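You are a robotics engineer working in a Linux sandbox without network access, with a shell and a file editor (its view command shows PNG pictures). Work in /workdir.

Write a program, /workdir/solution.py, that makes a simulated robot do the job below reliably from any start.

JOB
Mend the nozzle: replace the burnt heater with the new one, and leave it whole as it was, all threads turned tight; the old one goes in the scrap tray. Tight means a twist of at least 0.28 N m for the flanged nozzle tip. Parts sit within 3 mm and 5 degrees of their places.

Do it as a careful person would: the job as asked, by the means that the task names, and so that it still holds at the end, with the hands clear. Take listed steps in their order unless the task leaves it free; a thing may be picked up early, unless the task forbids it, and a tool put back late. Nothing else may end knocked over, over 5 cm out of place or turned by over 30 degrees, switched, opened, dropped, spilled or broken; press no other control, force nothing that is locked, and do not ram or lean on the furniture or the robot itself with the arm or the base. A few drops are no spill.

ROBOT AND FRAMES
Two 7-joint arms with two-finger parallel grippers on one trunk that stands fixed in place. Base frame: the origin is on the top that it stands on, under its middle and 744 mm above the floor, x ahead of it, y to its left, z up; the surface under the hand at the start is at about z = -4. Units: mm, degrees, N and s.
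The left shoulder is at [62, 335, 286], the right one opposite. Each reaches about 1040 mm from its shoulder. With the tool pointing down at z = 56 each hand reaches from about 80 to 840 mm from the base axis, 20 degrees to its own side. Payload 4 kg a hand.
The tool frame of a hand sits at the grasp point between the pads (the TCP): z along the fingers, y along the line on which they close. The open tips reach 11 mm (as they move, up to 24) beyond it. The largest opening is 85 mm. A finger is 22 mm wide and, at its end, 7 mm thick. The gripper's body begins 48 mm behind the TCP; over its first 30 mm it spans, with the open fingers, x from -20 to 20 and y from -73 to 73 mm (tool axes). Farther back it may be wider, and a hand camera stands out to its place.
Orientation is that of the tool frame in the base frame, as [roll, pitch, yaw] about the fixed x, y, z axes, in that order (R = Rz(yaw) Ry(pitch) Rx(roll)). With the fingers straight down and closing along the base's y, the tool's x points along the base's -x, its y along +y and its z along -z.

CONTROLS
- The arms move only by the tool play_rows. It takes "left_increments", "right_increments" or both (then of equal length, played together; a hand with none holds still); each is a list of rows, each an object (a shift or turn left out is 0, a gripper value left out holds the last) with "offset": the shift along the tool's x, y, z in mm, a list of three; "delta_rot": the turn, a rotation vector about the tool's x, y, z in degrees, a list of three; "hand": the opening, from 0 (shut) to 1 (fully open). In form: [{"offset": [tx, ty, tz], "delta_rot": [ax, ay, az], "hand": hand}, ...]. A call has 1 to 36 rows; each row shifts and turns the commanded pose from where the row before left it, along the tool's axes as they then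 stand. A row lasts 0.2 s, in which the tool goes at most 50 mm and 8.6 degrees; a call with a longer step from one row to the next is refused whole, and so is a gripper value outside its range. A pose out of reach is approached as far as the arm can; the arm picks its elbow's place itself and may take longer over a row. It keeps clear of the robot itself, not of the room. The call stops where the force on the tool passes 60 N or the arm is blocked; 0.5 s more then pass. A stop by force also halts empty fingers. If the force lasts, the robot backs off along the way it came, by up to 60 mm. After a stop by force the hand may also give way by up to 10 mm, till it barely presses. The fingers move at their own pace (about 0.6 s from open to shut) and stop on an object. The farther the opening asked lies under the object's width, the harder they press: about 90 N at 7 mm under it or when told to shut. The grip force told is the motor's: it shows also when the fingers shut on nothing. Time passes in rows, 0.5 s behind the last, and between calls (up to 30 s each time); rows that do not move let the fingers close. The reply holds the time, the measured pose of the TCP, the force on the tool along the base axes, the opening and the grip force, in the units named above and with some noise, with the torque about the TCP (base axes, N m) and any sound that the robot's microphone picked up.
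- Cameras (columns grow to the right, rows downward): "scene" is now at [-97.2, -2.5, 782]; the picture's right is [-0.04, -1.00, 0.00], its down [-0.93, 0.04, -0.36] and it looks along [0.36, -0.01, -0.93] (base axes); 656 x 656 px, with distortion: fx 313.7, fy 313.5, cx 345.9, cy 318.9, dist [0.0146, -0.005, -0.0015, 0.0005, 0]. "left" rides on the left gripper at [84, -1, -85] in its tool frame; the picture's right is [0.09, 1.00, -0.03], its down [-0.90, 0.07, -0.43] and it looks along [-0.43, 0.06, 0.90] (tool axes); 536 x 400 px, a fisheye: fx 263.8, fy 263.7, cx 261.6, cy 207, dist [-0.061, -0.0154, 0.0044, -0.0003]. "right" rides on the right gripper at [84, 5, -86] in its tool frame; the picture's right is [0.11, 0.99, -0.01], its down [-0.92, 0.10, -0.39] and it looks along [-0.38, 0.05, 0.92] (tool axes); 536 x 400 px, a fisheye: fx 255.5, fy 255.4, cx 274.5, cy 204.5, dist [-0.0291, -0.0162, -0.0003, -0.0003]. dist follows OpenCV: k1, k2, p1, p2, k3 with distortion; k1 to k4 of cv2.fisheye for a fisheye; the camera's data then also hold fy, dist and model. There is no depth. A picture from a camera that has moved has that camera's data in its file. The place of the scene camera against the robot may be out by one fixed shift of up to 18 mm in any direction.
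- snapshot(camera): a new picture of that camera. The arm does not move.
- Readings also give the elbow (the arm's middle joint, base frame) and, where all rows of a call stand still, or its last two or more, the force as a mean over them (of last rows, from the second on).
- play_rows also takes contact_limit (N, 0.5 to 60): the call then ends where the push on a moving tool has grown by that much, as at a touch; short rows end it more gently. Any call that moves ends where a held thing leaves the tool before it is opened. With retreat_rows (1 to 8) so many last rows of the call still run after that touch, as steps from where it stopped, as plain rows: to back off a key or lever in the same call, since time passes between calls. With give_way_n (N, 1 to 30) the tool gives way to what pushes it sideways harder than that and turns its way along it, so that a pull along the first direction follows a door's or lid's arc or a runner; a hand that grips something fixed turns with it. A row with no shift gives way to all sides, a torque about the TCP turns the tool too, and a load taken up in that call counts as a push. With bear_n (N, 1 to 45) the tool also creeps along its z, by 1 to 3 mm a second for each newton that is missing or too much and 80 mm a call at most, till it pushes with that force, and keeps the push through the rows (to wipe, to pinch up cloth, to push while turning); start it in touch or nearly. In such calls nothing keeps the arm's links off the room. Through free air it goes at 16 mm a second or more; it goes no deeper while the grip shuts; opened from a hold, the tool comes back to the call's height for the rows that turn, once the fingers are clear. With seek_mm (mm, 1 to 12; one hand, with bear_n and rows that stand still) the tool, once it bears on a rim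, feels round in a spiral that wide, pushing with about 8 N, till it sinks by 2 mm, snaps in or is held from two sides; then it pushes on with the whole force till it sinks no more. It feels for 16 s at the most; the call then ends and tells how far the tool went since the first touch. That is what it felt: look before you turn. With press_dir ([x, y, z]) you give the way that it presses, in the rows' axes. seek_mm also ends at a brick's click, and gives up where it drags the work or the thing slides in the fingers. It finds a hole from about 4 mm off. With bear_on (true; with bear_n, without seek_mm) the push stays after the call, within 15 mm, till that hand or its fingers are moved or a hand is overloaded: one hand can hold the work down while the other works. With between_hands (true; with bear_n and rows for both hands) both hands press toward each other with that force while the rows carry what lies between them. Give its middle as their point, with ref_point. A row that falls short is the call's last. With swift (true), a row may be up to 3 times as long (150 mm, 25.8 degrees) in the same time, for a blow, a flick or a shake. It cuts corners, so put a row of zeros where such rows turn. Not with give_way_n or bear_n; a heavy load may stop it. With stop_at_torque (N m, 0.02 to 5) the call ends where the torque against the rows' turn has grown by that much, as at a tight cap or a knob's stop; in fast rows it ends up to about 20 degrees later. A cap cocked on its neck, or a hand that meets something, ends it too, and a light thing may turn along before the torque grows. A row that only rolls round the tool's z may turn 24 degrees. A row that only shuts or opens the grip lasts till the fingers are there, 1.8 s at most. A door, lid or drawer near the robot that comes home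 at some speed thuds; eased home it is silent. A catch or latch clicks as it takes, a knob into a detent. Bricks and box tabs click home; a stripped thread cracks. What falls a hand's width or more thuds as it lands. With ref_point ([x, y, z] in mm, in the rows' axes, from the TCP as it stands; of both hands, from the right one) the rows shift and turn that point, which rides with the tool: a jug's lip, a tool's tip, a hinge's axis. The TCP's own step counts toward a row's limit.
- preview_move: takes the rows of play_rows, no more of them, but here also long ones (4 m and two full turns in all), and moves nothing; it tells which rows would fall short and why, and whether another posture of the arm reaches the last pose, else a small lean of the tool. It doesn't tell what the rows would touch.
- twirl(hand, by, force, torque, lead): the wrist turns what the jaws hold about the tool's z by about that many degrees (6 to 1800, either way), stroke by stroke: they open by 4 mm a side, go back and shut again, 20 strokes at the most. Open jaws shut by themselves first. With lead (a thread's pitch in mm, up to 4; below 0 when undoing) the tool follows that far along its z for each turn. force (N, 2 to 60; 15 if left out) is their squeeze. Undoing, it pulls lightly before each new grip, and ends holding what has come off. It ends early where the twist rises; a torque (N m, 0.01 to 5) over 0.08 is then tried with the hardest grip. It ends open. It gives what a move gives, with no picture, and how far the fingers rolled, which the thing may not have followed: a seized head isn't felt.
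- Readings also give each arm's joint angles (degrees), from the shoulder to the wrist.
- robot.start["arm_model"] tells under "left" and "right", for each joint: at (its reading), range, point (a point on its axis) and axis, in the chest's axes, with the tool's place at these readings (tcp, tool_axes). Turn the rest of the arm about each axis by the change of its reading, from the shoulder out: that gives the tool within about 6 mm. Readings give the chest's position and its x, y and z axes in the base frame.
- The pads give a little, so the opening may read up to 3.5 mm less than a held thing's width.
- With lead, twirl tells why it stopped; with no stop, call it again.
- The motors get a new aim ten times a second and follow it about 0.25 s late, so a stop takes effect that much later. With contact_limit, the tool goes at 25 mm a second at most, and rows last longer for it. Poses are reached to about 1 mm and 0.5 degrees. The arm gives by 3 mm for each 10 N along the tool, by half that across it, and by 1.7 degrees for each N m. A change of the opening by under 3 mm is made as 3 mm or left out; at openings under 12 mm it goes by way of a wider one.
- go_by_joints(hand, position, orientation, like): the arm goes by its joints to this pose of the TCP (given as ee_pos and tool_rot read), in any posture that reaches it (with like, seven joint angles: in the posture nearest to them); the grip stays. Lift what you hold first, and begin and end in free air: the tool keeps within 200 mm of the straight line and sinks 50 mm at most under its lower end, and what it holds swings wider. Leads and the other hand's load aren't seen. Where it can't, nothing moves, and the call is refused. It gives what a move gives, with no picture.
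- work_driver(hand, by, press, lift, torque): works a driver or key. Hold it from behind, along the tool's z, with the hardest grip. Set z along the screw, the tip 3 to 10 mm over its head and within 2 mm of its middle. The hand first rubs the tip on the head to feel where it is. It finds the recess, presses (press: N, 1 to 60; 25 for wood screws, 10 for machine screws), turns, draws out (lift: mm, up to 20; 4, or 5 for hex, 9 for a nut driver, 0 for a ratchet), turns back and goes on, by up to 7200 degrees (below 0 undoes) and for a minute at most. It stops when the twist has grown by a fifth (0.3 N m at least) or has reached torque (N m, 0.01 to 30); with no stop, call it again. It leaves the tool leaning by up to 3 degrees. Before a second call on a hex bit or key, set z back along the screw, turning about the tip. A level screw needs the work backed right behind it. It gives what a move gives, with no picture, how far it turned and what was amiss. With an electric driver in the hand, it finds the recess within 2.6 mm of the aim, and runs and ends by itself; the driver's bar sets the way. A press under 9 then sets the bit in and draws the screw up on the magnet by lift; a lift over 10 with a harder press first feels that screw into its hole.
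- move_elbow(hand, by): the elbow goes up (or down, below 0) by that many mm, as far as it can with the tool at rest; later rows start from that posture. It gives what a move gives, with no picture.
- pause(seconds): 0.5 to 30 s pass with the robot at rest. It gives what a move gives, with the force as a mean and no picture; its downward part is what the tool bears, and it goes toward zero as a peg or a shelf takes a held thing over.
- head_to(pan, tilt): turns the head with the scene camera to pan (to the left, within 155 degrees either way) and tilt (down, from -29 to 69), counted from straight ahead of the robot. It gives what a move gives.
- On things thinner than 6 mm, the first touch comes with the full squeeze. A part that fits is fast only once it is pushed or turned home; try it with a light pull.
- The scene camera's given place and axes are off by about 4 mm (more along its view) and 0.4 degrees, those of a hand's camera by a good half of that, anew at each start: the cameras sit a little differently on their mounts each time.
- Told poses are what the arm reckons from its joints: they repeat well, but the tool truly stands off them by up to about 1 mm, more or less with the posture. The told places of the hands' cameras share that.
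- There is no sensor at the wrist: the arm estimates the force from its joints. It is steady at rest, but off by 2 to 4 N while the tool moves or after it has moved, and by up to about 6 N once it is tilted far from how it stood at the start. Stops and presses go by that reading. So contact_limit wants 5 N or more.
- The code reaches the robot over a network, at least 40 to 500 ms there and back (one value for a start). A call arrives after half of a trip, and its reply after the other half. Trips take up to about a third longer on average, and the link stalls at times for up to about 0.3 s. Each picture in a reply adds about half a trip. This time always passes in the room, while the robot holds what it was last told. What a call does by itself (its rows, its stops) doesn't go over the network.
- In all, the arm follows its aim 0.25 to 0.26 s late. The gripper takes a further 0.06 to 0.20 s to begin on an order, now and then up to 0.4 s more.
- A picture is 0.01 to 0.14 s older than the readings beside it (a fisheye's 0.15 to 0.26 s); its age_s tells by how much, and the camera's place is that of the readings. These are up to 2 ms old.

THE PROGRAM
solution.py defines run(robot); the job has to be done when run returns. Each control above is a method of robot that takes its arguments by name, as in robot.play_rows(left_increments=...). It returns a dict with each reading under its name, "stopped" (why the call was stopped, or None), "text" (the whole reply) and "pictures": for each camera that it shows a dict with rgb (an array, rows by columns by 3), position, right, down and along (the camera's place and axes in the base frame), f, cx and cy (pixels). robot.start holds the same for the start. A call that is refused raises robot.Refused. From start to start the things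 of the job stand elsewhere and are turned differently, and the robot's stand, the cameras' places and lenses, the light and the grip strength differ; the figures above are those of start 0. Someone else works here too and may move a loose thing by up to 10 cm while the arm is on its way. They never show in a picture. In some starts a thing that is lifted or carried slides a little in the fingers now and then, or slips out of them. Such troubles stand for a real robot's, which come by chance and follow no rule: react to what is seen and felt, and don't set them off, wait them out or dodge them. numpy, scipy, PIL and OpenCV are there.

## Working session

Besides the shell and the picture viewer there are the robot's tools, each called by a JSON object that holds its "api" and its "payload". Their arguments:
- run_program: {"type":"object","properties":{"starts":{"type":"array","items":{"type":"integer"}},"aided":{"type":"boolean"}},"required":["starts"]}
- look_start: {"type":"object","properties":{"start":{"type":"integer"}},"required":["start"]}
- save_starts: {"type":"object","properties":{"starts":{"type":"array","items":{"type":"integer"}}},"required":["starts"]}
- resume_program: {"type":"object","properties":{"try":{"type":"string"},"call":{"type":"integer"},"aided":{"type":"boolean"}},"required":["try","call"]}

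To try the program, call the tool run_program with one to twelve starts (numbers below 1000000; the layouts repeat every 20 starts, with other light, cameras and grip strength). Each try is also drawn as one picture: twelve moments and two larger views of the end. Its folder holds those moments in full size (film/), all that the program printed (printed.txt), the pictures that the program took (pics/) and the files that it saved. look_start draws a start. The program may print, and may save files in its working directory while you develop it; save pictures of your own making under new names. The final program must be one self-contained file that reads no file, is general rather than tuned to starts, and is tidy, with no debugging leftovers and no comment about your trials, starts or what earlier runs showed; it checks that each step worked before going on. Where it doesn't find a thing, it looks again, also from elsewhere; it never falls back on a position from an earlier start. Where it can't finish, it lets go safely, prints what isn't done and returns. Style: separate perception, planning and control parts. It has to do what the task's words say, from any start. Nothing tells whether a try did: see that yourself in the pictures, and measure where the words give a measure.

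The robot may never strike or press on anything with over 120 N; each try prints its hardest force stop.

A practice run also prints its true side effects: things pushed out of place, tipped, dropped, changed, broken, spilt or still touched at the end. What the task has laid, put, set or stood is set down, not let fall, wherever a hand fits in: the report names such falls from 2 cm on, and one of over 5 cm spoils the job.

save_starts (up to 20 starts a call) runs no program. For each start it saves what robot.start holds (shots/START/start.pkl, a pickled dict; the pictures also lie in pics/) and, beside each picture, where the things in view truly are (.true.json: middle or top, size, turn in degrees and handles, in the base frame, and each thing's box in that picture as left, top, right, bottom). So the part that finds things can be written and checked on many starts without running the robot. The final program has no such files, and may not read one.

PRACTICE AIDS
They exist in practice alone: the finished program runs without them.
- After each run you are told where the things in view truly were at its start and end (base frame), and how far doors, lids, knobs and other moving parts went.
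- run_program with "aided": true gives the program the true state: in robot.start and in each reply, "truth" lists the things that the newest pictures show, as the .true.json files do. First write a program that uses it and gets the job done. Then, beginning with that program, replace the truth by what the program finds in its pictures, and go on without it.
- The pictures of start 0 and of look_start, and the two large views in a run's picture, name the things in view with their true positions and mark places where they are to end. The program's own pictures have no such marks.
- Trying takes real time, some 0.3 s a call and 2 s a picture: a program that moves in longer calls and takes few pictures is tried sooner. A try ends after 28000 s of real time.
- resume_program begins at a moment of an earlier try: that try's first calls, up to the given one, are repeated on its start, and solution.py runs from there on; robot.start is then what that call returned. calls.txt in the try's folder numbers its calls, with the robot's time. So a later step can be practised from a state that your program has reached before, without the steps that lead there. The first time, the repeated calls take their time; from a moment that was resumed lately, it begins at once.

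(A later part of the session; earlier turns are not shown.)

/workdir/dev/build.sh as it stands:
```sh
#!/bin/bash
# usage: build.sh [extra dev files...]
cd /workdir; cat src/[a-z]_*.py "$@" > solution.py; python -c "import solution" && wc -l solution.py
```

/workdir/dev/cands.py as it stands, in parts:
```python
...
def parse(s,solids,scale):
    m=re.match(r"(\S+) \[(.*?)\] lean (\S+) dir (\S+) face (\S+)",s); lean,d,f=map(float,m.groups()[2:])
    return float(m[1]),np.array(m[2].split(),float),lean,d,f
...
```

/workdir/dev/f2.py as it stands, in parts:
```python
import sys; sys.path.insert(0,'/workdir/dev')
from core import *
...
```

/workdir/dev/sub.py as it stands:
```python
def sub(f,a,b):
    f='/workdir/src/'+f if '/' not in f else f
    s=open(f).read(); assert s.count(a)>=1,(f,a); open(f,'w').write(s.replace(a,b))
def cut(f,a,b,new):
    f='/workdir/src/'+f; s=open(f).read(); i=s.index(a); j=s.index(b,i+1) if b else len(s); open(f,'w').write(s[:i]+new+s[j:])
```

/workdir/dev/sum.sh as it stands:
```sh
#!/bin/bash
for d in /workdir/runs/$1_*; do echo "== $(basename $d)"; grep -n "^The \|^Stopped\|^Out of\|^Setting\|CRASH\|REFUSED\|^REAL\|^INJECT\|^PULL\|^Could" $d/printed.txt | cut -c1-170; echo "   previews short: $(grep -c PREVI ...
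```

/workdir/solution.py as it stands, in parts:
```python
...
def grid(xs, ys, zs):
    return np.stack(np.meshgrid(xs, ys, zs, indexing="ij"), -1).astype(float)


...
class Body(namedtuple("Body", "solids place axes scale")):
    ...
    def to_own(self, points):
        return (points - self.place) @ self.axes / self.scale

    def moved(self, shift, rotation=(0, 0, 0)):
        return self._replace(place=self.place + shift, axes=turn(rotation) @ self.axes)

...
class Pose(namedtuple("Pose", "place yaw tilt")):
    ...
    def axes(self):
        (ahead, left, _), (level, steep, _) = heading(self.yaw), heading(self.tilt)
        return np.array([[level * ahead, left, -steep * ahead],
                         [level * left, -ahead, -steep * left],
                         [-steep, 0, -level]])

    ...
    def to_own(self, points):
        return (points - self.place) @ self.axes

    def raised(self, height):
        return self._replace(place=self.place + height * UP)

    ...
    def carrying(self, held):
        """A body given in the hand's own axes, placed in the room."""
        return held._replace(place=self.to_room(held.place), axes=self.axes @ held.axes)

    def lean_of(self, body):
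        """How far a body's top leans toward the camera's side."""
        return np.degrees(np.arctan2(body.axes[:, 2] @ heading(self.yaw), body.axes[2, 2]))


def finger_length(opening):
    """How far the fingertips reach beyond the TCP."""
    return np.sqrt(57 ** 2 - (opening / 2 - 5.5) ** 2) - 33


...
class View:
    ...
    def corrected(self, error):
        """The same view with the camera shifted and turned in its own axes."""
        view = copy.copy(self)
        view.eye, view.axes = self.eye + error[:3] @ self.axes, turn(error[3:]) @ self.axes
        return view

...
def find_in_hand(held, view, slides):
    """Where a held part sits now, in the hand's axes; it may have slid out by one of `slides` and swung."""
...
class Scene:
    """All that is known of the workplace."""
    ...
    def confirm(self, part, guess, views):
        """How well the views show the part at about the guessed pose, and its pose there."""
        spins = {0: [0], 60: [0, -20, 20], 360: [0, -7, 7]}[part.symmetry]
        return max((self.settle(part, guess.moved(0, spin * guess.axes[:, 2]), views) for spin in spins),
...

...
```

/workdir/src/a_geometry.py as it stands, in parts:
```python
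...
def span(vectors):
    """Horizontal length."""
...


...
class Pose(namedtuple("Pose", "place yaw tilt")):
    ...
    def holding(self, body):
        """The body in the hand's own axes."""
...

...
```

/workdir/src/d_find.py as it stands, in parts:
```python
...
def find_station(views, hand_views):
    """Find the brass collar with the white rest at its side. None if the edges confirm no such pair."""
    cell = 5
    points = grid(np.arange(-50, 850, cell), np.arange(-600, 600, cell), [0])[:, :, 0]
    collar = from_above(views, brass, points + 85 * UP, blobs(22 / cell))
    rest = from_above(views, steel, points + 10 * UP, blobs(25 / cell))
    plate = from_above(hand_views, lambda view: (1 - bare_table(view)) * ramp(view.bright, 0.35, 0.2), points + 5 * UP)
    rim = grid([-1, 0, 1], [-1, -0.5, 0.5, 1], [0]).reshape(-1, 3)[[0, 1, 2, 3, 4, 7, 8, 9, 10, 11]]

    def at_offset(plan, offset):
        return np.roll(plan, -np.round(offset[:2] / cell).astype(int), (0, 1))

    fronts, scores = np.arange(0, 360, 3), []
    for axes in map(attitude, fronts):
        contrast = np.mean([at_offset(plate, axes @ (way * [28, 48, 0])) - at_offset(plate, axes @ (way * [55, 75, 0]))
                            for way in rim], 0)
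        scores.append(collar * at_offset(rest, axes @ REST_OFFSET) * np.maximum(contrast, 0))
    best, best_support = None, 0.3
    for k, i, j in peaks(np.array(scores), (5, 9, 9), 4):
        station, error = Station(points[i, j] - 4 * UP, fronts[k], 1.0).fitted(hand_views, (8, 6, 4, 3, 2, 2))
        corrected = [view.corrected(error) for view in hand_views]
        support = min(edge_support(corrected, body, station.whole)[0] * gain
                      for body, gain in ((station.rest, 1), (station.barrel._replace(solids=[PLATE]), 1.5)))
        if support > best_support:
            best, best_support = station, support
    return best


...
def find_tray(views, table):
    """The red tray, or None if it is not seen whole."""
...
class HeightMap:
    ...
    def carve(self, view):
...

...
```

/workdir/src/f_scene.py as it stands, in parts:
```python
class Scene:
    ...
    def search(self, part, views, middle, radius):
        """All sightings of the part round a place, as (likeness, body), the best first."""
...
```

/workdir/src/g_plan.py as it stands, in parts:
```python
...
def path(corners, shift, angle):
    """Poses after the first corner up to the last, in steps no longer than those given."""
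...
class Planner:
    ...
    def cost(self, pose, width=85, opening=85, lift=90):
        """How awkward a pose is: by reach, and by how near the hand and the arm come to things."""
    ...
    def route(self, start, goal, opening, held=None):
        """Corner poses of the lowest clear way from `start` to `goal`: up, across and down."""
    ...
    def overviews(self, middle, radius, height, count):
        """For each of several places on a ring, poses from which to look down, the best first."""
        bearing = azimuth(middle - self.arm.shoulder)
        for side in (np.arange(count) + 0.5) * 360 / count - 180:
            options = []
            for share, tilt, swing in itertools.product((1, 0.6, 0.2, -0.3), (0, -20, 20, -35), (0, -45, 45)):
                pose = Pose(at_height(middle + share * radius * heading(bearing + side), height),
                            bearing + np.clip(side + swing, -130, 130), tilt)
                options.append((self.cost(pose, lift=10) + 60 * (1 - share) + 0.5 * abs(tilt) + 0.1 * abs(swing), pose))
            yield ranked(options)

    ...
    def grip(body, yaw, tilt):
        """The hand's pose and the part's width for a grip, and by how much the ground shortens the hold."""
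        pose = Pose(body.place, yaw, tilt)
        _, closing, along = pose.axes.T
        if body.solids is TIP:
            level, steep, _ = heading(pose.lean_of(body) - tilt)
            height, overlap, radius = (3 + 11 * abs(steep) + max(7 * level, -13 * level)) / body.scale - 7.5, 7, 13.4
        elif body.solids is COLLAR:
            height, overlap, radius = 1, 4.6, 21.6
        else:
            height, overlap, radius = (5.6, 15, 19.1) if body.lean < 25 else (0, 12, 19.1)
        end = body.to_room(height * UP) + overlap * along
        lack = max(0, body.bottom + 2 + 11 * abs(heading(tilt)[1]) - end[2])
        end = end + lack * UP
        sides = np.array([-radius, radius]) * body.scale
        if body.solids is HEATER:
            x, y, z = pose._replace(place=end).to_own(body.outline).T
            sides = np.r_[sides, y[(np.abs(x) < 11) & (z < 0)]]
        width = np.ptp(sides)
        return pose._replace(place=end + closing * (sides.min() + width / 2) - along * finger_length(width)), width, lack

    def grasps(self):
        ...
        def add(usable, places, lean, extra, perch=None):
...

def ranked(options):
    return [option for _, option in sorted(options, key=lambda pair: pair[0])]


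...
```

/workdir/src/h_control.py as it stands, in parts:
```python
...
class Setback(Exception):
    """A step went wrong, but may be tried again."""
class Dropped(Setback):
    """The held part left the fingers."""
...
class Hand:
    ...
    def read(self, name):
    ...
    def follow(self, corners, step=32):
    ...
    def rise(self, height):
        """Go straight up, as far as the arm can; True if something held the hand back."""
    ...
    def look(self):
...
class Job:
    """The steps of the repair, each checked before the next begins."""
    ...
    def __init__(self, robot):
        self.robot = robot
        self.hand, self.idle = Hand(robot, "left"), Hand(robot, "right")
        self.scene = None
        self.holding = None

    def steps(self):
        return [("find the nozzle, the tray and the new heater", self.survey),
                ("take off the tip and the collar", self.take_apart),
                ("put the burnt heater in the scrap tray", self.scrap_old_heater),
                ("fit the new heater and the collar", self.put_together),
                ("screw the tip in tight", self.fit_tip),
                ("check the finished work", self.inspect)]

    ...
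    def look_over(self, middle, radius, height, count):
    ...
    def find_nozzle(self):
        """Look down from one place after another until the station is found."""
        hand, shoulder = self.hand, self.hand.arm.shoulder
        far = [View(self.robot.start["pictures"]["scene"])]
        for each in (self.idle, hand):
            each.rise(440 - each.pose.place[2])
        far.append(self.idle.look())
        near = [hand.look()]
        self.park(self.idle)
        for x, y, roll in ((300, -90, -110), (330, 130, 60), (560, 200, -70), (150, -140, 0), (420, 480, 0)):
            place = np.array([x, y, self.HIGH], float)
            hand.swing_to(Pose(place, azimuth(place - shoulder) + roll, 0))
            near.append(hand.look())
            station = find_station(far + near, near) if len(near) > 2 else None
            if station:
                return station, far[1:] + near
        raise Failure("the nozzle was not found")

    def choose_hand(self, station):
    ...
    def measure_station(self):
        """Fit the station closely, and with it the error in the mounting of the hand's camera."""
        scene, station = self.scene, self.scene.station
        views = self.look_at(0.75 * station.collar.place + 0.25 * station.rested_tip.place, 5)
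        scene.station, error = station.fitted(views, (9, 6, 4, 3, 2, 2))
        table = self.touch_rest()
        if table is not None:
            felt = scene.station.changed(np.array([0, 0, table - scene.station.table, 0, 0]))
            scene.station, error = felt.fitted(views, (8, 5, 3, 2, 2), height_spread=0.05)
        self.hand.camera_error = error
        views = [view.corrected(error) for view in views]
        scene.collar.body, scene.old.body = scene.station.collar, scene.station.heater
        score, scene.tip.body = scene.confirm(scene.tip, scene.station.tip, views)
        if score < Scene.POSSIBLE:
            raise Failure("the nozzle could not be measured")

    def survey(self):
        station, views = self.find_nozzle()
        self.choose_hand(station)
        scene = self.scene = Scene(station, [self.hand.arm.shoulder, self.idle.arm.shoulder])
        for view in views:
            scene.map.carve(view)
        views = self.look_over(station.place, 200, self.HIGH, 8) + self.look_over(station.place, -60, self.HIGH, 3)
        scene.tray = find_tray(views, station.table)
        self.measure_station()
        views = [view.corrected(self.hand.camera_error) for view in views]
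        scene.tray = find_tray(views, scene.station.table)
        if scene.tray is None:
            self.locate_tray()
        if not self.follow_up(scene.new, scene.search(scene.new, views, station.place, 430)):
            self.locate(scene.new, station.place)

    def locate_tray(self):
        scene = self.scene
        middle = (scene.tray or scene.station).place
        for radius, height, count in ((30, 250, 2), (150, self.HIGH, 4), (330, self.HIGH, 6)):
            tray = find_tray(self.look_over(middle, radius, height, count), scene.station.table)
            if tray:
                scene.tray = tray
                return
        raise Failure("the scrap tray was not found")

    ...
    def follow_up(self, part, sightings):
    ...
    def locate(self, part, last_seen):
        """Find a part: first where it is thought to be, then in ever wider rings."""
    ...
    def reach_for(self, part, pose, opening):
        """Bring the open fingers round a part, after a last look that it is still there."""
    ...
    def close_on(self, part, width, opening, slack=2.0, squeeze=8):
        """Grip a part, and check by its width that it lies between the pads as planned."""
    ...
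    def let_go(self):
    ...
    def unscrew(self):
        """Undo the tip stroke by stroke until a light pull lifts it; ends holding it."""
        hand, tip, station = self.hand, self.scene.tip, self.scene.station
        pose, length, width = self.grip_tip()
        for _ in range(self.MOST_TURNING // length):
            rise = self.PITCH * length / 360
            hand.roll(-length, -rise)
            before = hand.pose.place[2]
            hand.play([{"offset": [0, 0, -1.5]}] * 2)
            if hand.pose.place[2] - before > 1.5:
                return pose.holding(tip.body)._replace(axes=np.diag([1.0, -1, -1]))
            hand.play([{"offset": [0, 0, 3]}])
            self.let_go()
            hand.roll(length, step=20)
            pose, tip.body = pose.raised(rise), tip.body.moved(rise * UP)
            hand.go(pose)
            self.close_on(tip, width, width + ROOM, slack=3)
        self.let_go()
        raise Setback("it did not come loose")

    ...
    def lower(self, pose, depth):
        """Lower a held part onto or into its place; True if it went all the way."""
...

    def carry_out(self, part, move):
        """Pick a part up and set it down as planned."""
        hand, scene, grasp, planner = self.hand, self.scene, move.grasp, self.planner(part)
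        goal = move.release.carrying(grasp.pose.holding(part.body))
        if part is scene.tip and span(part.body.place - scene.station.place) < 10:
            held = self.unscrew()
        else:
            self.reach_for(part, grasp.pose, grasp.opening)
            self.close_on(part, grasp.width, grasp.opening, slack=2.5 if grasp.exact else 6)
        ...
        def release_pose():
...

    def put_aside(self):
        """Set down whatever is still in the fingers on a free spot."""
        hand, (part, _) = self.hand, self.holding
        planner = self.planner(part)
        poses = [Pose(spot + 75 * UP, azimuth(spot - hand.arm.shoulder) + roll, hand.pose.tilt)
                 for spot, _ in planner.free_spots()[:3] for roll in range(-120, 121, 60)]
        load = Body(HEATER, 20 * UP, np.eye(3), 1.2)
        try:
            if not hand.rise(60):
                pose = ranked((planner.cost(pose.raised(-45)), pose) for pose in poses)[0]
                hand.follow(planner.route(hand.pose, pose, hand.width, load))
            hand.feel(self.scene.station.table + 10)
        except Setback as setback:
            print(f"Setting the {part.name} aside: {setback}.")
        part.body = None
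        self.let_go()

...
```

```bash
cd /workdir; dev/sum.sh 019; grep -h "FITTED\|TOUCH" runs/019_start15/printed.txt runs/019_start16/printed.txt | cut -c1-150; grep -h "CONFIRM" runs/019_start15/printed.txt | cut -c1-150; grep -c "seek_mm" runs/019*/printed.txt;  grep -h "leant\|heard" runs/019*/printed.txt | sed 's/.* el //' | sort | uniq -c
```

```text
== 019_start13
467:PULL_TIGHT 1.13 idle 0.00 (0.0s)
494:The nozzle is mended.
496:REAL 702 CPU 45
   previews short: 4
== 019_start15
290:The new heater: it slipped out of the fingers; trying again.
520:PULL_TIGHT 0.89 idle -0.06 (0.0s)
547:The nozzle is mended.
549:REAL 753 CPU 57
   previews short: 0
== 019_start16
377:PULL_TIGHT 0.02 idle -0.25 (0.0s)
416:PULL_TIGHT 0.04 idle -0.07 (0.0s)
455:PULL_TIGHT 0.03 idle -0.04 (0.0s)
480:PULL_TIGHT 0.03 idle -0.20 (0.0s)
524:PULL_TIGHT 1.15 idle -0.07 (0.0s)
551:The nozzle is mended.
553:REAL 744 CPU 46
   previews short: 0
== 019_start17
189:The retaining collar: it slipped out of the fingers; trying again.
471:PULL_TIGHT 0.91 idle -0.03 (0.0s)
497:The nozzle is mended.
499:REAL 771 CPU 50
   previews short: 0
== 019_start18
414:PULL_TIGHT 0.13 idle -0.33 (0.0s)
467:PULL_TIGHT 0.07 idle -0.11 (0.0s)
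494:PULL_TIGHT 0.82 idle -0.14 (0.0s)
521:The nozzle is mended.
523:REAL 780 CPU 45
   previews short: 5
== 019_start3
387:PULL_TIGHT 0.02 idle 0.06 (0.0s)
412:PULL_TIGHT 0.02 idle 0.14 (0.0s)
451:PULL_TIGHT 0.00 idle 0.01 (0.0s)
482:PULL_TIGHT 1.18 idle 0.24 (0.0s)
509:The nozzle is mended.
511:REAL 702 CPU 47
   previews short: 0
FITTED [247.4 -39.9  -5. ] front 191.3 s 1.089 err [ 1.  -0.  -0.7 -0.1 -0.  -0.5] (0.3s)
FITTED [254.5 -36.3   3.2] front 264.6 s 0.893 err [ 0.2  0.   1.   0.  -0.  -0.2] (0.3s)
FITTED [253.1 -31.6   3.4] front 253.6 s 1.042 err [ 0.3  0.3  1.5  0.1  0.  -0.1] (0.3s)
FITTED [261.3 -46.1  -5.9] front 230.2 s 0.883 err [-2.1  1.1  2.3  0.1  0.5 -0.3] (0.3s)
FITTED [247.1 -39.5  -4.6] front 191.7 s 1.090 err [ 1.7 -1.5 -0.6  0.1 -0.  -0.4] (0.7s)
TOUCH_REST -3.8100123217730015 (0.1s)
FITTED [247.1 -39.5  -3.8] front 191.7 s 1.090 err [ 1.7 -1.  -1.1  0.1 -0.  -0.3] (0.6s)
FITTED [245.8  25.6  -4.7] front 181.7 s 1.084 err [ 0.6  1.1  2.   0.2 -0.  -0.1] (0.4s)
FITTED [ 437.7 -166.8    0.9] front 31.3 s 1.049 err [-0.   1.6  3.8  0.2 -0.1 -0.2] (0.4s)
FITTED [208.7 469.4   3.5] front 307.8 s 1.056 err [-0.1 -1.  -0.8 -0.1 -0.   0.2] (0.4s)
FITTED [197.2 506.1   5.4] front 292.6 s 0.792 err [ 0.1 -0.1  1.2  0.   0.2 -0. ] (0.4s)
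FITTED [246.   25.3  -7.4] front 181.7 s 1.090 err [ 0.   1.4  3.8  0.1 -0.1  0.1] (0.7s)
TOUCH_REST -6.605897581149087 (0.1s)
FITTED [246.1  25.3  -6.6] front 181.7 s 1.091 err [-0.   1.8  3.2  0.1 -0.2  0. ] (0.6s)
CONFIRM nozzle tip 0.59 [247.2 -39.5 111.3] lean 0 dir 165 face -161.0 TRUE [247.0, -38.0, 113.0] face 139 tilt 0 (0.5s)
CONFIRM new heater 0.56 [ 213.1 -288.6   17.1] lean 0 dir 59 face -137.0 TRUE [211.0, -289.0, 16.0] face -137 tilt 0 (0.3s)
CONFIRM nozzle tip 0.61 [247.3 -39.5 111. ] lean 0 dir 175 face -164.5 TRUE [247.0, -38.0, 113.0] face 139 tilt 0 (0.3s)
CONFIRM nozzle tip 0.56 [ 331.6 -150.    22.5] lean 0 dir 163 face -163.4 TRUE [331.0, -149.0, 24.0] face -164 tilt 0 (0.3s)
CONFIRM retaining collar 0.52 [247.3 -39.4  92.5] lean 0 dir -120 face -173.8 TRUE [247.0, -38.0, 92.0] face -169 tilt 0 (0.1s)
CONFIRM retaining collar 0.76 [ 217.3 -189.6    2.2] lean 0 dir 78 face -177.3 TRUE [217.0, -188.0, 1.0] face -169 tilt 0 (0.1s)
CONFIRM burnt heater 0.46 [246.9 -39.4  64.6] lean 0 dir 176 face -168.2 TRUE [244.0, -39.0, 64.0] face -168 tilt 0 (0.5s)
CONFIRM burnt heater 0.64 [252.8 165.6  20.6] lean 0 dir 157 face -128.1 TRUE [251.0, 165.0, 20.0] face -128 tilt 0 (0.3s)
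CONFIRM new heater 0.61 [ 212.8 -288.5   16.9] lean 0 dir 14 face -137.2 TRUE [211.0, -289.0, 16.0] face -137 tilt 0 (0.3s)
CONFIRM new heater 0.58 [ 223.5 -273.9   16.7] lean 0 dir 126 face -126.1 TRUE [223.0, -275.0, 16.0] face -126 tilt 0 (0.3s)
CONFIRM new heater 0.50 [246.9 -39.4  64.6] lean 0 dir -13 face -165.7 TRUE [245.0, -39.0, 64.0] face -166 tilt 0 (0.4s)
CONFIRM new heater 0.51 [246.4 -39.3  64.4] lean 0 dir -152 face -168.5 TRUE [244.0, -39.0, 64.0] face -169 tilt 0 (0.3s)
CONFIRM retaining collar 0.73 [ 216.9 -189.2    2.1] lean 0 dir 94 face 179.0 TRUE [217.0, -188.0, 1.0] face -169 tilt 0 (0.1s)
CONFIRM retaining collar 0.74 [246.9 -39.6  92.5] lean 0 dir 64 face 176.1 TRUE [247.0, -39.0, 92.0] face -169 tilt 0 (0.1s)
CONFIRM nozzle tip 0.53 [ 331.2 -149.5   22.5] lean 0 dir -121 face -164.7 TRUE [331.0, -149.0, 24.0] face -164 tilt 0 (0.3s)
CONFIRM nozzle tip 0.44 [247.3 -39.1 114.5] lean 0 dir 47 face -165.9 TRUE [247.0, -38.0, 117.0] face -164 tilt 0 (0.5s)
CONFIRM nozzle tip 0.54 [247.5 -39.5 109.3] lean 0 dir 49 face -31.9 TRUE [247.0, -38.0, 111.0] face 148 tilt 0 (0.5s)
CONFIRM retaining collar 0.53 [247.5 -39.9  92.6] lean 0 dir 6 face 172.3 TRUE [247.0, -39.0, 92.0] face -169 tilt 0 (0.2s)
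CONFIRM new heater 0.43 [246.6 -39.9  64.6] lean 0 dir 159 face -168.7 TRUE [244.0, -39.0, 64.0] face -169 tilt 0 (0.6s)
CONFIRM burnt heater 0.61 [253.  165.7  20.5] lean 0 dir 148 face -128.0 TRUE [251.0, 165.0, 20.0] face -128 tilt 0 (0.4s)
runs/019_start13/printed.txt:1
runs/019_start15/printed.txt:0
runs/019_start16/printed.txt:0
runs/019_start17/printed.txt:1
runs/019_start18/printed.txt:1
runs/019_start3/printed.txt:1
      1 617 heard: thud stopped in row 6 (left hand): the held thing left the tool; the commanded pose is now the measured one
```

```bash
cd /workdir; grep -h -B1 -A2 "seek_mm" runs/019*/printed.txt | sed 's/ q \[[^]]*\] el [0-9]*//; s/ Tz [-0-9.]*//' | cut -c1-250; grep -h "FIND_IN_HAND" runs/019*/printed.txt runs/018*/printed.txt | python -c "
import sys,re,numpy as np
R=[]
for l in sys.stdin:
    m=re.search(r'moved \[(.*?)\] swing (\S+)',l); R.append([*map(float,m.group(1).split()),float(m.group(2))])
R=np.array(R); print(len(R)); print(R[(np.linalg.norm(R[:,:3],axis=1)>1.5)|(abs(R[:,3])>2.5)])"
```

```text
  #359 509.0 25 contact [ 237.7 -138.3   85.2] [180.    0.  179.8] F [-3.8  1.6  0. ] w 36.5 g 28 stopped in row 15 (left hand): the force on the tool changed by as much as was asked; the commanded pose now lies on the row's lin
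  #360 527.4 4 bear_n seek_mm press_d [ 236.9 -138.4   64.8] [179.7   1.3 179. ] F [-1.6 -0.6  4. ] w 36.5 g 28 the left tool went since the first touch: [-0.9, 0.0, -0.4]
LOWER True depth 47 off [-0.9  0.1 -1. ] (0.0s)
  #361 528.9 1 [ 236.9 -138.1   64.6] [179.6   1.3 179. ] F [-2.7  1.1 -0.5] w 53.2 g 0
--
  #388 626.7 26 contact [248.2 -39.  111.7] [-179.6   -0.8  175. ] F [-1.4 -0.1  1.8] w 38.0 g 65 stopped in row 9 (left hand): the force on the tool changed by as much as was asked; the commanded pose now lies on the row's line
  #389 635.2 4 bear_n seek_mm press_d [249.2 -39.5  71.8] [180.   -1.7 174.4] F [-2.6  0.5  1.1] w 38.0 g 66 the left tool went since the first touch: [1.0, -0.3, -39.7] stopped in row 4 (left hand): it sank and bears again, or is held from two sides
LOWER True depth 49 off [ 1.4 -1.2  0.7] (0.0s)
  #390 636.5 1 [249.2 -39.5  71.8] [180.   -1.7 174.4] F [-2.2  0.1  0.6] w 54.9 g 0
--
  #442 741.1 10 contact [211.  -66.  123.8] [-179.7    0.    64.6] F [ 1.3  1.1 -1.5] w 26.0 g 62 stopped in row 7 (left hand): the force on the tool changed by as much as was asked; the commanded pose now lies on the row's line
  #443 758.6 4 bear_n seek_mm press_d [211.5 -65.1 121.1] [179.9   1.1  63. ] F [2.9 2.2 7.3] w 26.0 g 62 the left tool went since the first touch: [0.1, 0.4, -0.1]
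LOWER True depth 5 off [0.4 0.7 1.7] (0.0s)
  #444 760.2 1 [211.5 -65.1 121.1] [180.    1.1  62.9] F [ 0.9 -0.3 -1.3] w 42.8 g 0
--
  #338 497.9 27 contact [231.1 -94.6 120.6] [180.  -10.1   7.6] F [-0.1  1.  -0.3] w 39.7 g 57 stopped in row 6 (left hand): the force on the tool changed by as much as was asked; the commanded pose now lies on the row's line
  #339 518.4 4 bear_n seek_mm press_d [231.1 -94.4  70.7] [-179.8  -10.2    7. ] F [2.9 2.7 7.1] w 39.7 g 57 the left tool went since the first touch: [-0.3, 0.1, -0.1]
LOWER True depth 51 off [-0.4  0.2 -0.4] (0.0s)
  #340 520.0 1 [231.1 -94.4  70.6] [-179.8  -10.2    7. ] F [0.8 0.5 0.8] w 56.0 g 0
184
[[ 0.1  0.3  1.9 -0.8]
 [-0.   0.1  1.6 -5.7]
 [-0.2  0.   2.8 -0.7]
 [-0.1 -0.   2.6  0. ]
 [ 0.1  0.1  5.8 -0.4]
 [-0.3  0.1 -2.5  0.3]
 [-0.1 -0.2 -1.  -4.2]
 [-0.   0.3  4.2 -1.6]
 [-0.3  0.3  3.   0.8]
 [ 0.1  0.5  9.3 -0.3]
 [-0.2 -0.3  2.6 -0.4]
 [-0.1 -0.1 -0.3  3.1]
 [-0.2  0.4 -1.5  0.9]]
```

```bash
cd /workdir; cat > dev/inject2.py <<'E'


def _right(s,station):
    s.hand.arm.strain=lambda *a,**k:1000
    try: _ch(s,station)
    finally: del s.idle.arm.strain
_ch=Job.choose_hand
Job.choose_hand=_right
_TODO=['new heater','retaining collar','nozzle tip']
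_low=Job.lower
def _lower(s,pose,depth):
    name=s.holding[0].name
    if name in _TODO and span(pose.place-s.scene.station.place)<20 and s.scene.station.place[1]<-100:
        _TODO.remove(name); print('INJECT setback',name); raise Setback('injected')
    return _low(s,pose,depth)
Job.lower=_lower
E
dev/build.sh dev/tail.py dev/inject2.py
```

```text
1796 solution.py
```

{"api": "run_program", "payload": {"starts": [33,23,27,30], "aided": true}}

```text
start 33: the program ran to its end; ended at 1427 s after 839 calls; force stops 0; side effects: none; picture: runs/020_start33/film.png
truly, at the start (base frame, mm): new heater middle [81.0, -134.0, 11.0], turned 80.0 degrees; retaining collar middle [237.0, -139.0, 76.0], turned -90.0 degrees; flanged nozzle tip middle [237.0, -139.0, 93.0], turned -90.0 degrees; burnt heater middle [235.0, -139.0, 52.0], turned -90.0 degrees; scrap tray top [199.0, 49.0, -4.0], turned -75.0 degrees; leaflet middle [485.0, -182.0, 122.0], turned -95.0 degrees; clogged filter cartridge middle [662.0, -484.0, 57.0], turned -41.0 degrees
truly, at the end (base frame, mm): new heater middle [235.0, -138.0, 52.0], turned -92.0 degrees; retaining collar middle [237.0, -138.0, 76.0], turned -16.0 degrees; flanged nozzle tip middle [237.0, -139.0, 93.0], turned -43.0 degrees; burnt heater middle [197.0, 52.0, 15.0], turned -111.0 degrees; scrap tray top [199.0, 49.0, -4.0], turned -75.0 degrees; scrap tray middle [199.0, 49.0, 7.0], turned -75.0 degrees

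start 23: the program ran to its end; ended at 842 s after 559 calls; force stops 0; side effects: none; picture: runs/020_start23/film.png
truly, at the start (base frame, mm): new heater middle [216.0, -213.0, 14.0], turned 168.0 degrees; retaining collar middle [233.0, -94.0, 85.0], turned -82.0 degrees; flanged nozzle tip middle [233.0, -94.0, 103.0], turned -82.0 degrees; burnt heater middle [230.0, -94.0, 58.0], turned -82.0 degrees; scrap tray top [189.0, 70.0, -3.0], turned -78.0 degrees; leaflet middle [513.0, -38.0, 134.0], turned -97.0 degrees; oil can middle [391.0, -447.0, 86.0], turned -120.0 degrees
truly, at the end (base frame, mm): new heater middle [230.0, -95.0, 58.0], turned -82.0 degrees; retaining collar middle [233.0, -94.0, 85.0], turned -23.0 degrees; flanged nozzle tip middle [233.0, -94.0, 103.0], turned -48.0 degrees; burnt heater middle [188.0, 70.0, 18.0], turned -82.0 degrees; scrap tray top [189.0, 70.0, -3.0], turned -78.0 degrees; scrap tray middle [189.0, 70.0, 8.0], turned -78.0 degrees; leaflet middle [513.0, -38.0, 134.0], turned -97.0 degrees

start 27: the program ran to its end; ended at 996 s after 596 calls; force stops 0; side effects: none; picture: runs/020_start27/film.png
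truly, at the start (base frame, mm): new heater middle [81.0, -154.0, 17.0], turned -129.0 degrees; retaining collar middle [241.0, 26.0, 86.0], turned -96.0 degrees; flanged nozzle tip middle [241.0, 26.0, 104.0], turned -96.0 degrees; burnt heater middle [238.0, 26.0, 60.0], turned -96.0 degrees; scrap tray top [256.0, 197.0, 1.0], turned -94.0 degrees; leaflet middle [480.0, -47.0, 121.0], turned -104.0 degrees; scrap tray middle [256.0, 197.0, 12.0], turned -94.0 degrees; oil can middle [473.0, -412.0, 90.0], turned 141.0 degrees; dusty filter cartridge middle [532.0, 314.0, 62.0], turned 34.0 degrees
truly, at the end (base frame, mm): new heater middle [238.0, 26.0, 60.0], turned -97.0 degrees; retaining collar middle [241.0, 26.0, 86.0], turned -96.0 degrees; flanged nozzle tip middle [241.0, 26.0, 104.0], turned -162.0 degrees; burnt heater middle [254.0, 197.0, 21.0], turned -96.0 degrees; scrap tray top [256.0, 197.0, 1.0], turned -94.0 degrees; scrap tray middle [256.0, 197.0, 12.0], turned -94.0 degrees; masterbatch jar middle [220.0, 462.0, 70.0], turned -162.0 degrees; dusty filter cartridge middle [532.0, 314.0, 62.0], turned 34.0 degrees; leaflet middle [480.0, -47.0, 121.0], turned -104.0 degrees

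start 30: the program ran to its end; ended at 1214 s after 691 calls; force stops 0; side effects: none; picture: runs/020_start30/film.png
truly, at the start (base frame, mm): new heater middle [520.0, -6.0, 18.0], turned -76.0 degrees; retaining collar middle [452.0, -107.0, 87.0], turned -4.0 degrees; flanged nozzle tip middle [452.0, -107.0, 105.0], turned -4.0 degrees; burnt heater middle [451.0, -110.0, 61.0], turned -4.0 degrees; scrap tray top [275.0, -213.0, 1.0], turned -12.0 degrees; leaflet middle [469.0, 224.0, 124.0], turned 8.0 degrees; scrap tray middle [275.0, -213.0, 12.0], turned -12.0 degrees
truly, at the end (base frame, mm): new heater middle [451.0, -110.0, 61.0], turned -4.0 degrees; retaining collar middle [451.0, -107.0, 87.0], turned -95.0 degrees; flanged nozzle tip middle [452.0, -107.0, 105.0], turned -143.0 degrees; burnt heater middle [278.0, -215.0, 21.0], turned 56.0 degrees; scrap tray top [275.0, -213.0, 2.0], turned -12.0 degrees; scrap tray middle [275.0, -213.0, 12.0], turned -12.0 degrees
```

```bash
cd /workdir; dev/sum.sh 020; grep -c right runs/020_start*/calls.txt; grep -A9 "^INJECT" runs/020_start33/printed.txt | sed 's/ q \[[^]]*\] el [0-9]*//; s/ Tz [-0-9.]*//' | cut -c1-150 | head -34;  grep -h "leant\|heard" runs/020*/printed.txt | sed 's/.* el //' | sort | uniq -c
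```

```text
== 020_start23
421:PULL_TIGHT 0.81 idle 0.00 (0.0s)
447:The nozzle is mended.
449:REAL 649 CPU 47
   previews short: 0
== 020_start27
453:PULL_TIGHT 0.78 idle 0.05 (0.0s)
480:The nozzle is mended.
482:REAL 739 CPU 63
   previews short: 0
== 020_start30
254:INJECT setback new heater
255:The new heater: injected; trying again.
326:INJECT setback retaining collar
327:The retaining collar: injected; trying again.
399:INJECT setback nozzle tip
400:The nozzle tip: injected; trying again.
525:PULL_TIGHT 0.94 idle -0.10 (0.0s)
552:The nozzle is mended.
554:REAL 888 CPU 77
   previews short: 0
== 020_start33
158:The nozzle tip: it slipped out of the fingers; trying again.
368:INJECT setback new heater
369:The new heater: injected; trying again.
440:INJECT setback retaining collar
441:The retaining collar: injected; trying again.
510:INJECT setback nozzle tip
511:The nozzle tip: injected; trying again.
654:PULL_TIGHT 0.93 idle -0.03 (0.0s)
681:The nozzle is mended.
683:REAL 1053 CPU 109
   previews short: 0
runs/020_start23/calls.txt:0
runs/020_start27/calls.txt:0
runs/020_start30/calls.txt:0
runs/020_start33/calls.txt:0
INJECT setback new heater
The new heater: injected; trying again.
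  #461 758.3 12 contact [ 231.2 -136.3  187.5] [179.9  40.5 149.8] F [-0.1 -1.7 -1.6] w 36.4 g 30
  #462 765.3 31 [ 206.5 -257.2   67.2] [-179.8   40.5  -34. ] F [-1.6  0.9 -0.3] w 36.4 g 30
  #463 769.9 26 contact [ 206.8 -257.3   24.2] [-179.8   40.5  -34. ] F [-0.4 -0.4  0. ] w 36.4 g 29 stopped in row 19 (right hand): the force on the 
  #464 771.3 1 [ 206.7 -257.3   24.2] [-179.8   40.5  -33.9] F [-0.5 -0.2  0. ] w 53.9 g 0
  #465 774.3 11 contact [ 206.6 -257.7   74.5] [-179.8   40.4  -33.9] F [-1.5  1.1 -1.4] w 53.9 g 0
  #467 779.3 20 [ 203.5 -296.9  270.4] [-179.9    0.2  -93.5] F [0.7 0.4 0.8] w 53.9 g 0
  #468 780.7 1 [ 203.6 -296.8  270.4] [-179.9    0.1  -93.5] F [0.6 0.5 1.1] w 85.0 g 0
  #470 pic 80
--
INJECT setback retaining collar
The retaining collar: injected; trying again.
  #552 918.8 13 contact [ 239.  -138.1  184.2] [-180.    10.1    0.3] F [-0.4 -1.2 -2. ] w 41.3 g 45
  #553 921.2 8 [126.3 -98.1  67.1] [-179.8    9.8   14.2] F [-0.4 -1.5  0.1] w 41.3 g 45
  #554 926.2 26 contact [126.7 -97.4  17.7] [-179.9    9.8   14.1] F [-1.2 -0.5  2. ] w 41.3 g 45 stopped in row 21 (right hand): the force on the too
  #555 927.3 1 [126.7 -97.4  17.7] [-179.9    9.8   14.1] F [-1.1 -0.4  1.5] w 57.7 g 0
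  #556 930.3 11 contact [126.7 -97.2  68.2] [-179.8    9.7   14.1] F [-1.7 -1.3 -1.1] w 57.7 g 0
  #558 933.6 11 [ 155.  -126.5  270.2] [179.8  -0.1 -46.2] F [-1.1 -1.7 -0.6] w 57.7 g 0
  #559 934.9 1 [ 154.9 -126.3  270.1] [179.7  -0.1 -46.2] F [-0.9 -1.8 -0.6] w 85.0 g 0
  #561 pic 98
--
INJECT setback nozzle tip
The nozzle tip: injected; trying again.
  #641 1064.1 13 contact [ 237.8 -139.3  201. ] [-179.9   10.3  -59.3] F [-0.7 -1.  -1.3] w 25.2 g 50
  #642 1068.0 15 [127.6 -98.3  66.8] [179.8  10.3  13.7] F [ 0.5 -0.7  0. ] w 25.2 g 50
  #643 1071.6 26 contact [127.4 -97.8  37.5] [179.7  10.3  13.7] F [-1.1 -0.9  2. ] w 25.2 g 50 stopped in row 14 (right hand): the force on the tool 
  #644 1073.0 1 [127.4 -97.8  37.4] [179.7  10.3  13.7] F [-0.8 -0.4  1.4] w 42.3 g 0
  #645 1076.0 11 contact [127.2 -97.7  87.6] [179.8  10.2  13.7] F [-2.2 -2.1 -1.6] w 42.3 g 0
  #647 1079.6 11 [ 155.1 -127.4  270.5] [-179.9    0.1  -46. ] F [-0.8 -1.5 -0.4] w 42.3 g 0
  #648 1080.9 1 [ 155.  -127.4  270.2] [180.    0.1 -45.9] F [-0.7 -1.3 -0.1] w 85.0 g 0
  #650 pic 116
```

```bash
cd /workdir; cat > /tmp/e3.py <<'E'
import sys; sys.path.insert(0,'/workdir/dev')
from sub import *
h='h_control.py'; g='g_plan.py'; d='d_find.py'
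sub(h,'''        self.scene = None
        self.holding = None
''','''        self.scene, self.overview, self.holding = None, [], None
''')
sub(h,'''        return [("find the nozzle, the tray and the new heater", self.survey),
''','''        return [("find the nozzle", self.survey),
                ("find the scrap tray and the new heater", self.find_supplies),
''')
sub(h,"place = np.array([x, y, self.HIGH], float)","place = np.array([x, y * np.sign(shoulder[1]), self.HIGH])")
cut(h,"        self.hand.camera_error = error\n","    def locate_tray",'''        scene.collar.body, scene.old.body = scene.station.collar, scene.station.heater
        score, scene.tip.body = scene.confirm(scene.tip, scene.station.tip, [view.corrected(error) for view in views])
        if score < Scene.POSSIBLE:
            raise Setback("the close views do not confirm it")
        self.hand.camera_error = error

    def survey(self):
        """Find the station, map what stands round it, and measure it."""
        station, views = self.find_nozzle()
        self.choose_hand(station)
        scene = self.scene = Scene(station, [self.hand.arm.shoulder, self.idle.arm.shoulder])
        for view in views:
            scene.map.carve(view)
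        self.overview = self.look_over(station.place, 200, self.HIGH, 8)
        self.overview += self.look_over(station.place, -60, self.HIGH, 3)
        scene.tray = find_tray(self.overview, station.table)
        self.measure_station()

    def find_supplies(self):
        scene, station = self.scene, self.scene.station
        views = [view.corrected(self.hand.camera_error) for view in self.overview]
        scene.tray = find_tray(views, station.table)
        if scene.tray is None:
            self.locate_tray()
        if not self.follow_up(scene.new, scene.search(scene.new, views, station.place, 430)):
            self.locate(scene.new, station.place)

''')
cut(h,"    def carry_out(self","    def put_aside",'''    def pick_up(self, part, grasp):
        """Grip a part, or unscrew it; gives its body in the hand's axes."""
        if part is self.scene.tip and span(part.body.place - self.scene.station.place) < 10:
            return self.unscrew()
        self.reach_for(part, grasp.pose, grasp.opening)
        self.close_on(part, grasp.width, grasp.opening, slack=2.5 if grasp.exact else 6)
        held = self.hand.pose.holding(part.body)
        held.place[1] = grasp.pose.to_own(part.body.place)[1]
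        return held

    def carry_out(self, part, move):
        """Pick a part up and set it down as planned, making up for any slide in the fingers."""
        hand, planner = self.hand, self.planner(part)
        goal = move.release.carrying(move.grasp.pose.holding(part.body))
        depth = max(planner.solid(goal.place) - goal.bottom, 0) if move.perch is not None else 0
        held = self.pick_up(part, move.grasp)
        seen = find_in_hand(held, hand.look(), [0])
        if hand.rise(max(planner.solid(part.body.place) - part.body.bottom, 0) + 12):
            raise Setback("it is caught on something")
        for _ in range(3):
            above = release_pose(move.release, held, goal).raised(depth + 18)
            hand.follow(planner.route(hand.pose, above, hand.width, held))
            now = find_in_hand(seen, hand.look(), [0, 3, 6, 10])
            if hand.width < move.grasp.width - 6.5:
                raise Dropped("the fingers are empty")
            swing = Rotation.from_matrix(now.axes @ seen.axes.T).as_rotvec(degrees=True)
            if np.linalg.norm(now.place - seen.place) > 1.5 or abs(swing[1]) > 2.5:
                held, seen = held.moved(now.place - seen.place, swing), now
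            if self.lower(release_pose(move.release, held, goal), depth):
                part.body = hand.pose.carrying(held)._replace(place=goal.place)
                self.let_go()
                hand.rise(45)
                return
        raise Setback("it did not go into its place")

''')
sub(g,'''def ranked(options):''','''def release_pose(planned, held, goal):
    """The planned pose, corrected so that the part as it is really held comes to its goal."""
    if goal.lean < 10:
        planned = planned._replace(tilt=planned.tilt - planned.lean_of(planned.carrying(held)))
    return planned._replace(place=goal.place - planned.axes @ held.place)


def ranked(options):''')
sub(g,'''                options.append((self.cost(pose, lift=10) + 60 * (1 - share) + 0.5 * abs(tilt) + 0.1 * abs(swing), pose))
''','''                compromise = 60 * (1 - share) + 0.5 * abs(tilt) + 0.1 * abs(swing)
                options.append((self.cost(pose, lift=10) + compromise, pose))
''')
sub(d,'''    rim = grid([-1, 0, 1], [-1, -0.5, 0.5, 1], [0]).reshape(-1, 3)[[0, 1, 2, 3, 4, 7, 8, 9, 10, 11]]
''','''    rim = [way for way in grid([-1, 0, 1], [-1, -0.5, 0.5, 1], [0]).reshape(-1, 3) if np.abs(way).max() == 1]
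''')
E
python /tmp/e3.py; cat > dev/lint.py <<'E'
import ast,collections,re
s=open('/workdir/solution.py').read(); t=ast.parse(s)
words=collections.Counter(re.findall(r'[A-Za-z_]\w*',s))
for n in ast.walk(t):
    if isinstance(n,(ast.FunctionDef,ast.ClassDef)) and words[n.name]<2: print('unused def',n.name)
    if isinstance(n,ast.FunctionDef):
        st={x.id for x in ast.walk(n) if isinstance(x,ast.Name) and isinstance(x.ctx,ast.Store)}|{a.arg for a in n.args.args}
        ld={x.id for x in ast.walk(n) if isinstance(x,ast.Name) and isinstance(x.ctx,ast.Load)}
        u=st-ld-{'_','self'}
        if u: print('unused local',n.name,u)
at=collections.defaultdict(set)
for n in ast.walk(t):
    if isinstance(n,ast.Attribute): at[n.attr].add(type(n.ctx).__name__)
print([k for k,v in at.items() if v=={'Store'}])
for n in t.body:
    if isinstance(n,ast.Assign):
        for x in ast.walk(n.targets[0]):
            if isinstance(x,ast.Name) and words[x.id]<2: print('unused',x.id)
import builtins
defined={x.id for x in ast.walk(t) if isinstance(x,ast.Name) and isinstance(x.ctx,ast.Store)}|{x.name for x in ast.walk(t) if isinstance(x,(ast.FunctionDef,ast.ClassDef,ast.ExceptHandler))}|{x.arg for x in ast.walk(t) if isinstance(x,ast.arg)}|{(x.asname or x.name) for x in ast.walk(t) if isinstance(x,ast.alias)}|set(dir(builtins))
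print('undefined',{x.id for x in ast.walk(t) if isinstance(x,ast.Name)}-defined)
print('long',[i+1 for i,l in enumerate(s.split('\n')) if len(l)>120])
E
dev/build.sh; python dev/lint.py; dev/build.sh dev/tail.py
```

```text
1730 solution.py
unused def run
unused local edges {'eye'}
unused def __call__
unused local unscrew {'station'}
[]
undefined set()
long [1010]
1791 solution.py
```

```bash
cd /workdir; sed -i 's/hand, tip, station = self.hand, self.scene.tip, self.scene.station/hand, tip = self.hand, self.scene.tip/' src/h_control.py; sed -n 1010p solution.py; python - <<'E'
import sys; sys.path.insert(0,'/workdir/dev')
from sub import *
sub('g_plan.py','''        return pose._replace(place=end + closing * (sides.min() + width / 2) - along * finger_length(width)), width, lack
''','''        place = end + closing * (sides.min() + width / 2) - along * finger_length(width)
        return pose._replace(place=place), width, lack
''')
E
dev/build.sh; python dev/lint.py; dev/build.sh dev/tail.py; cat > dev/sum.sh <<'E'
#!/bin/bash
for d in /workdir/runs/$1_*; do echo "== $(basename $d) short $(grep -c PREVIEW $d/printed.txt) $(grep ^PULL $d/printed.txt | tail -1 | cut -c1-16) $(grep -c leant $d/printed.txt)"; grep -n "^The \|^Stopped\|^Out of\|^Setting\|CRASH\|REFUSED\|^INJECT\|^Could" $d/printed.txt | sed 's/; trying again.//' | cut -c1-170; done
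E
```

```text
        return pose._replace(place=end + closing * (sides.min() + width / 2) - along * finger_length(width)), width, lack
1731 solution.py
unused def run
unused local edges {'eye'}
unused def __call__
[]
undefined set()
long []
1792 solution.py
```

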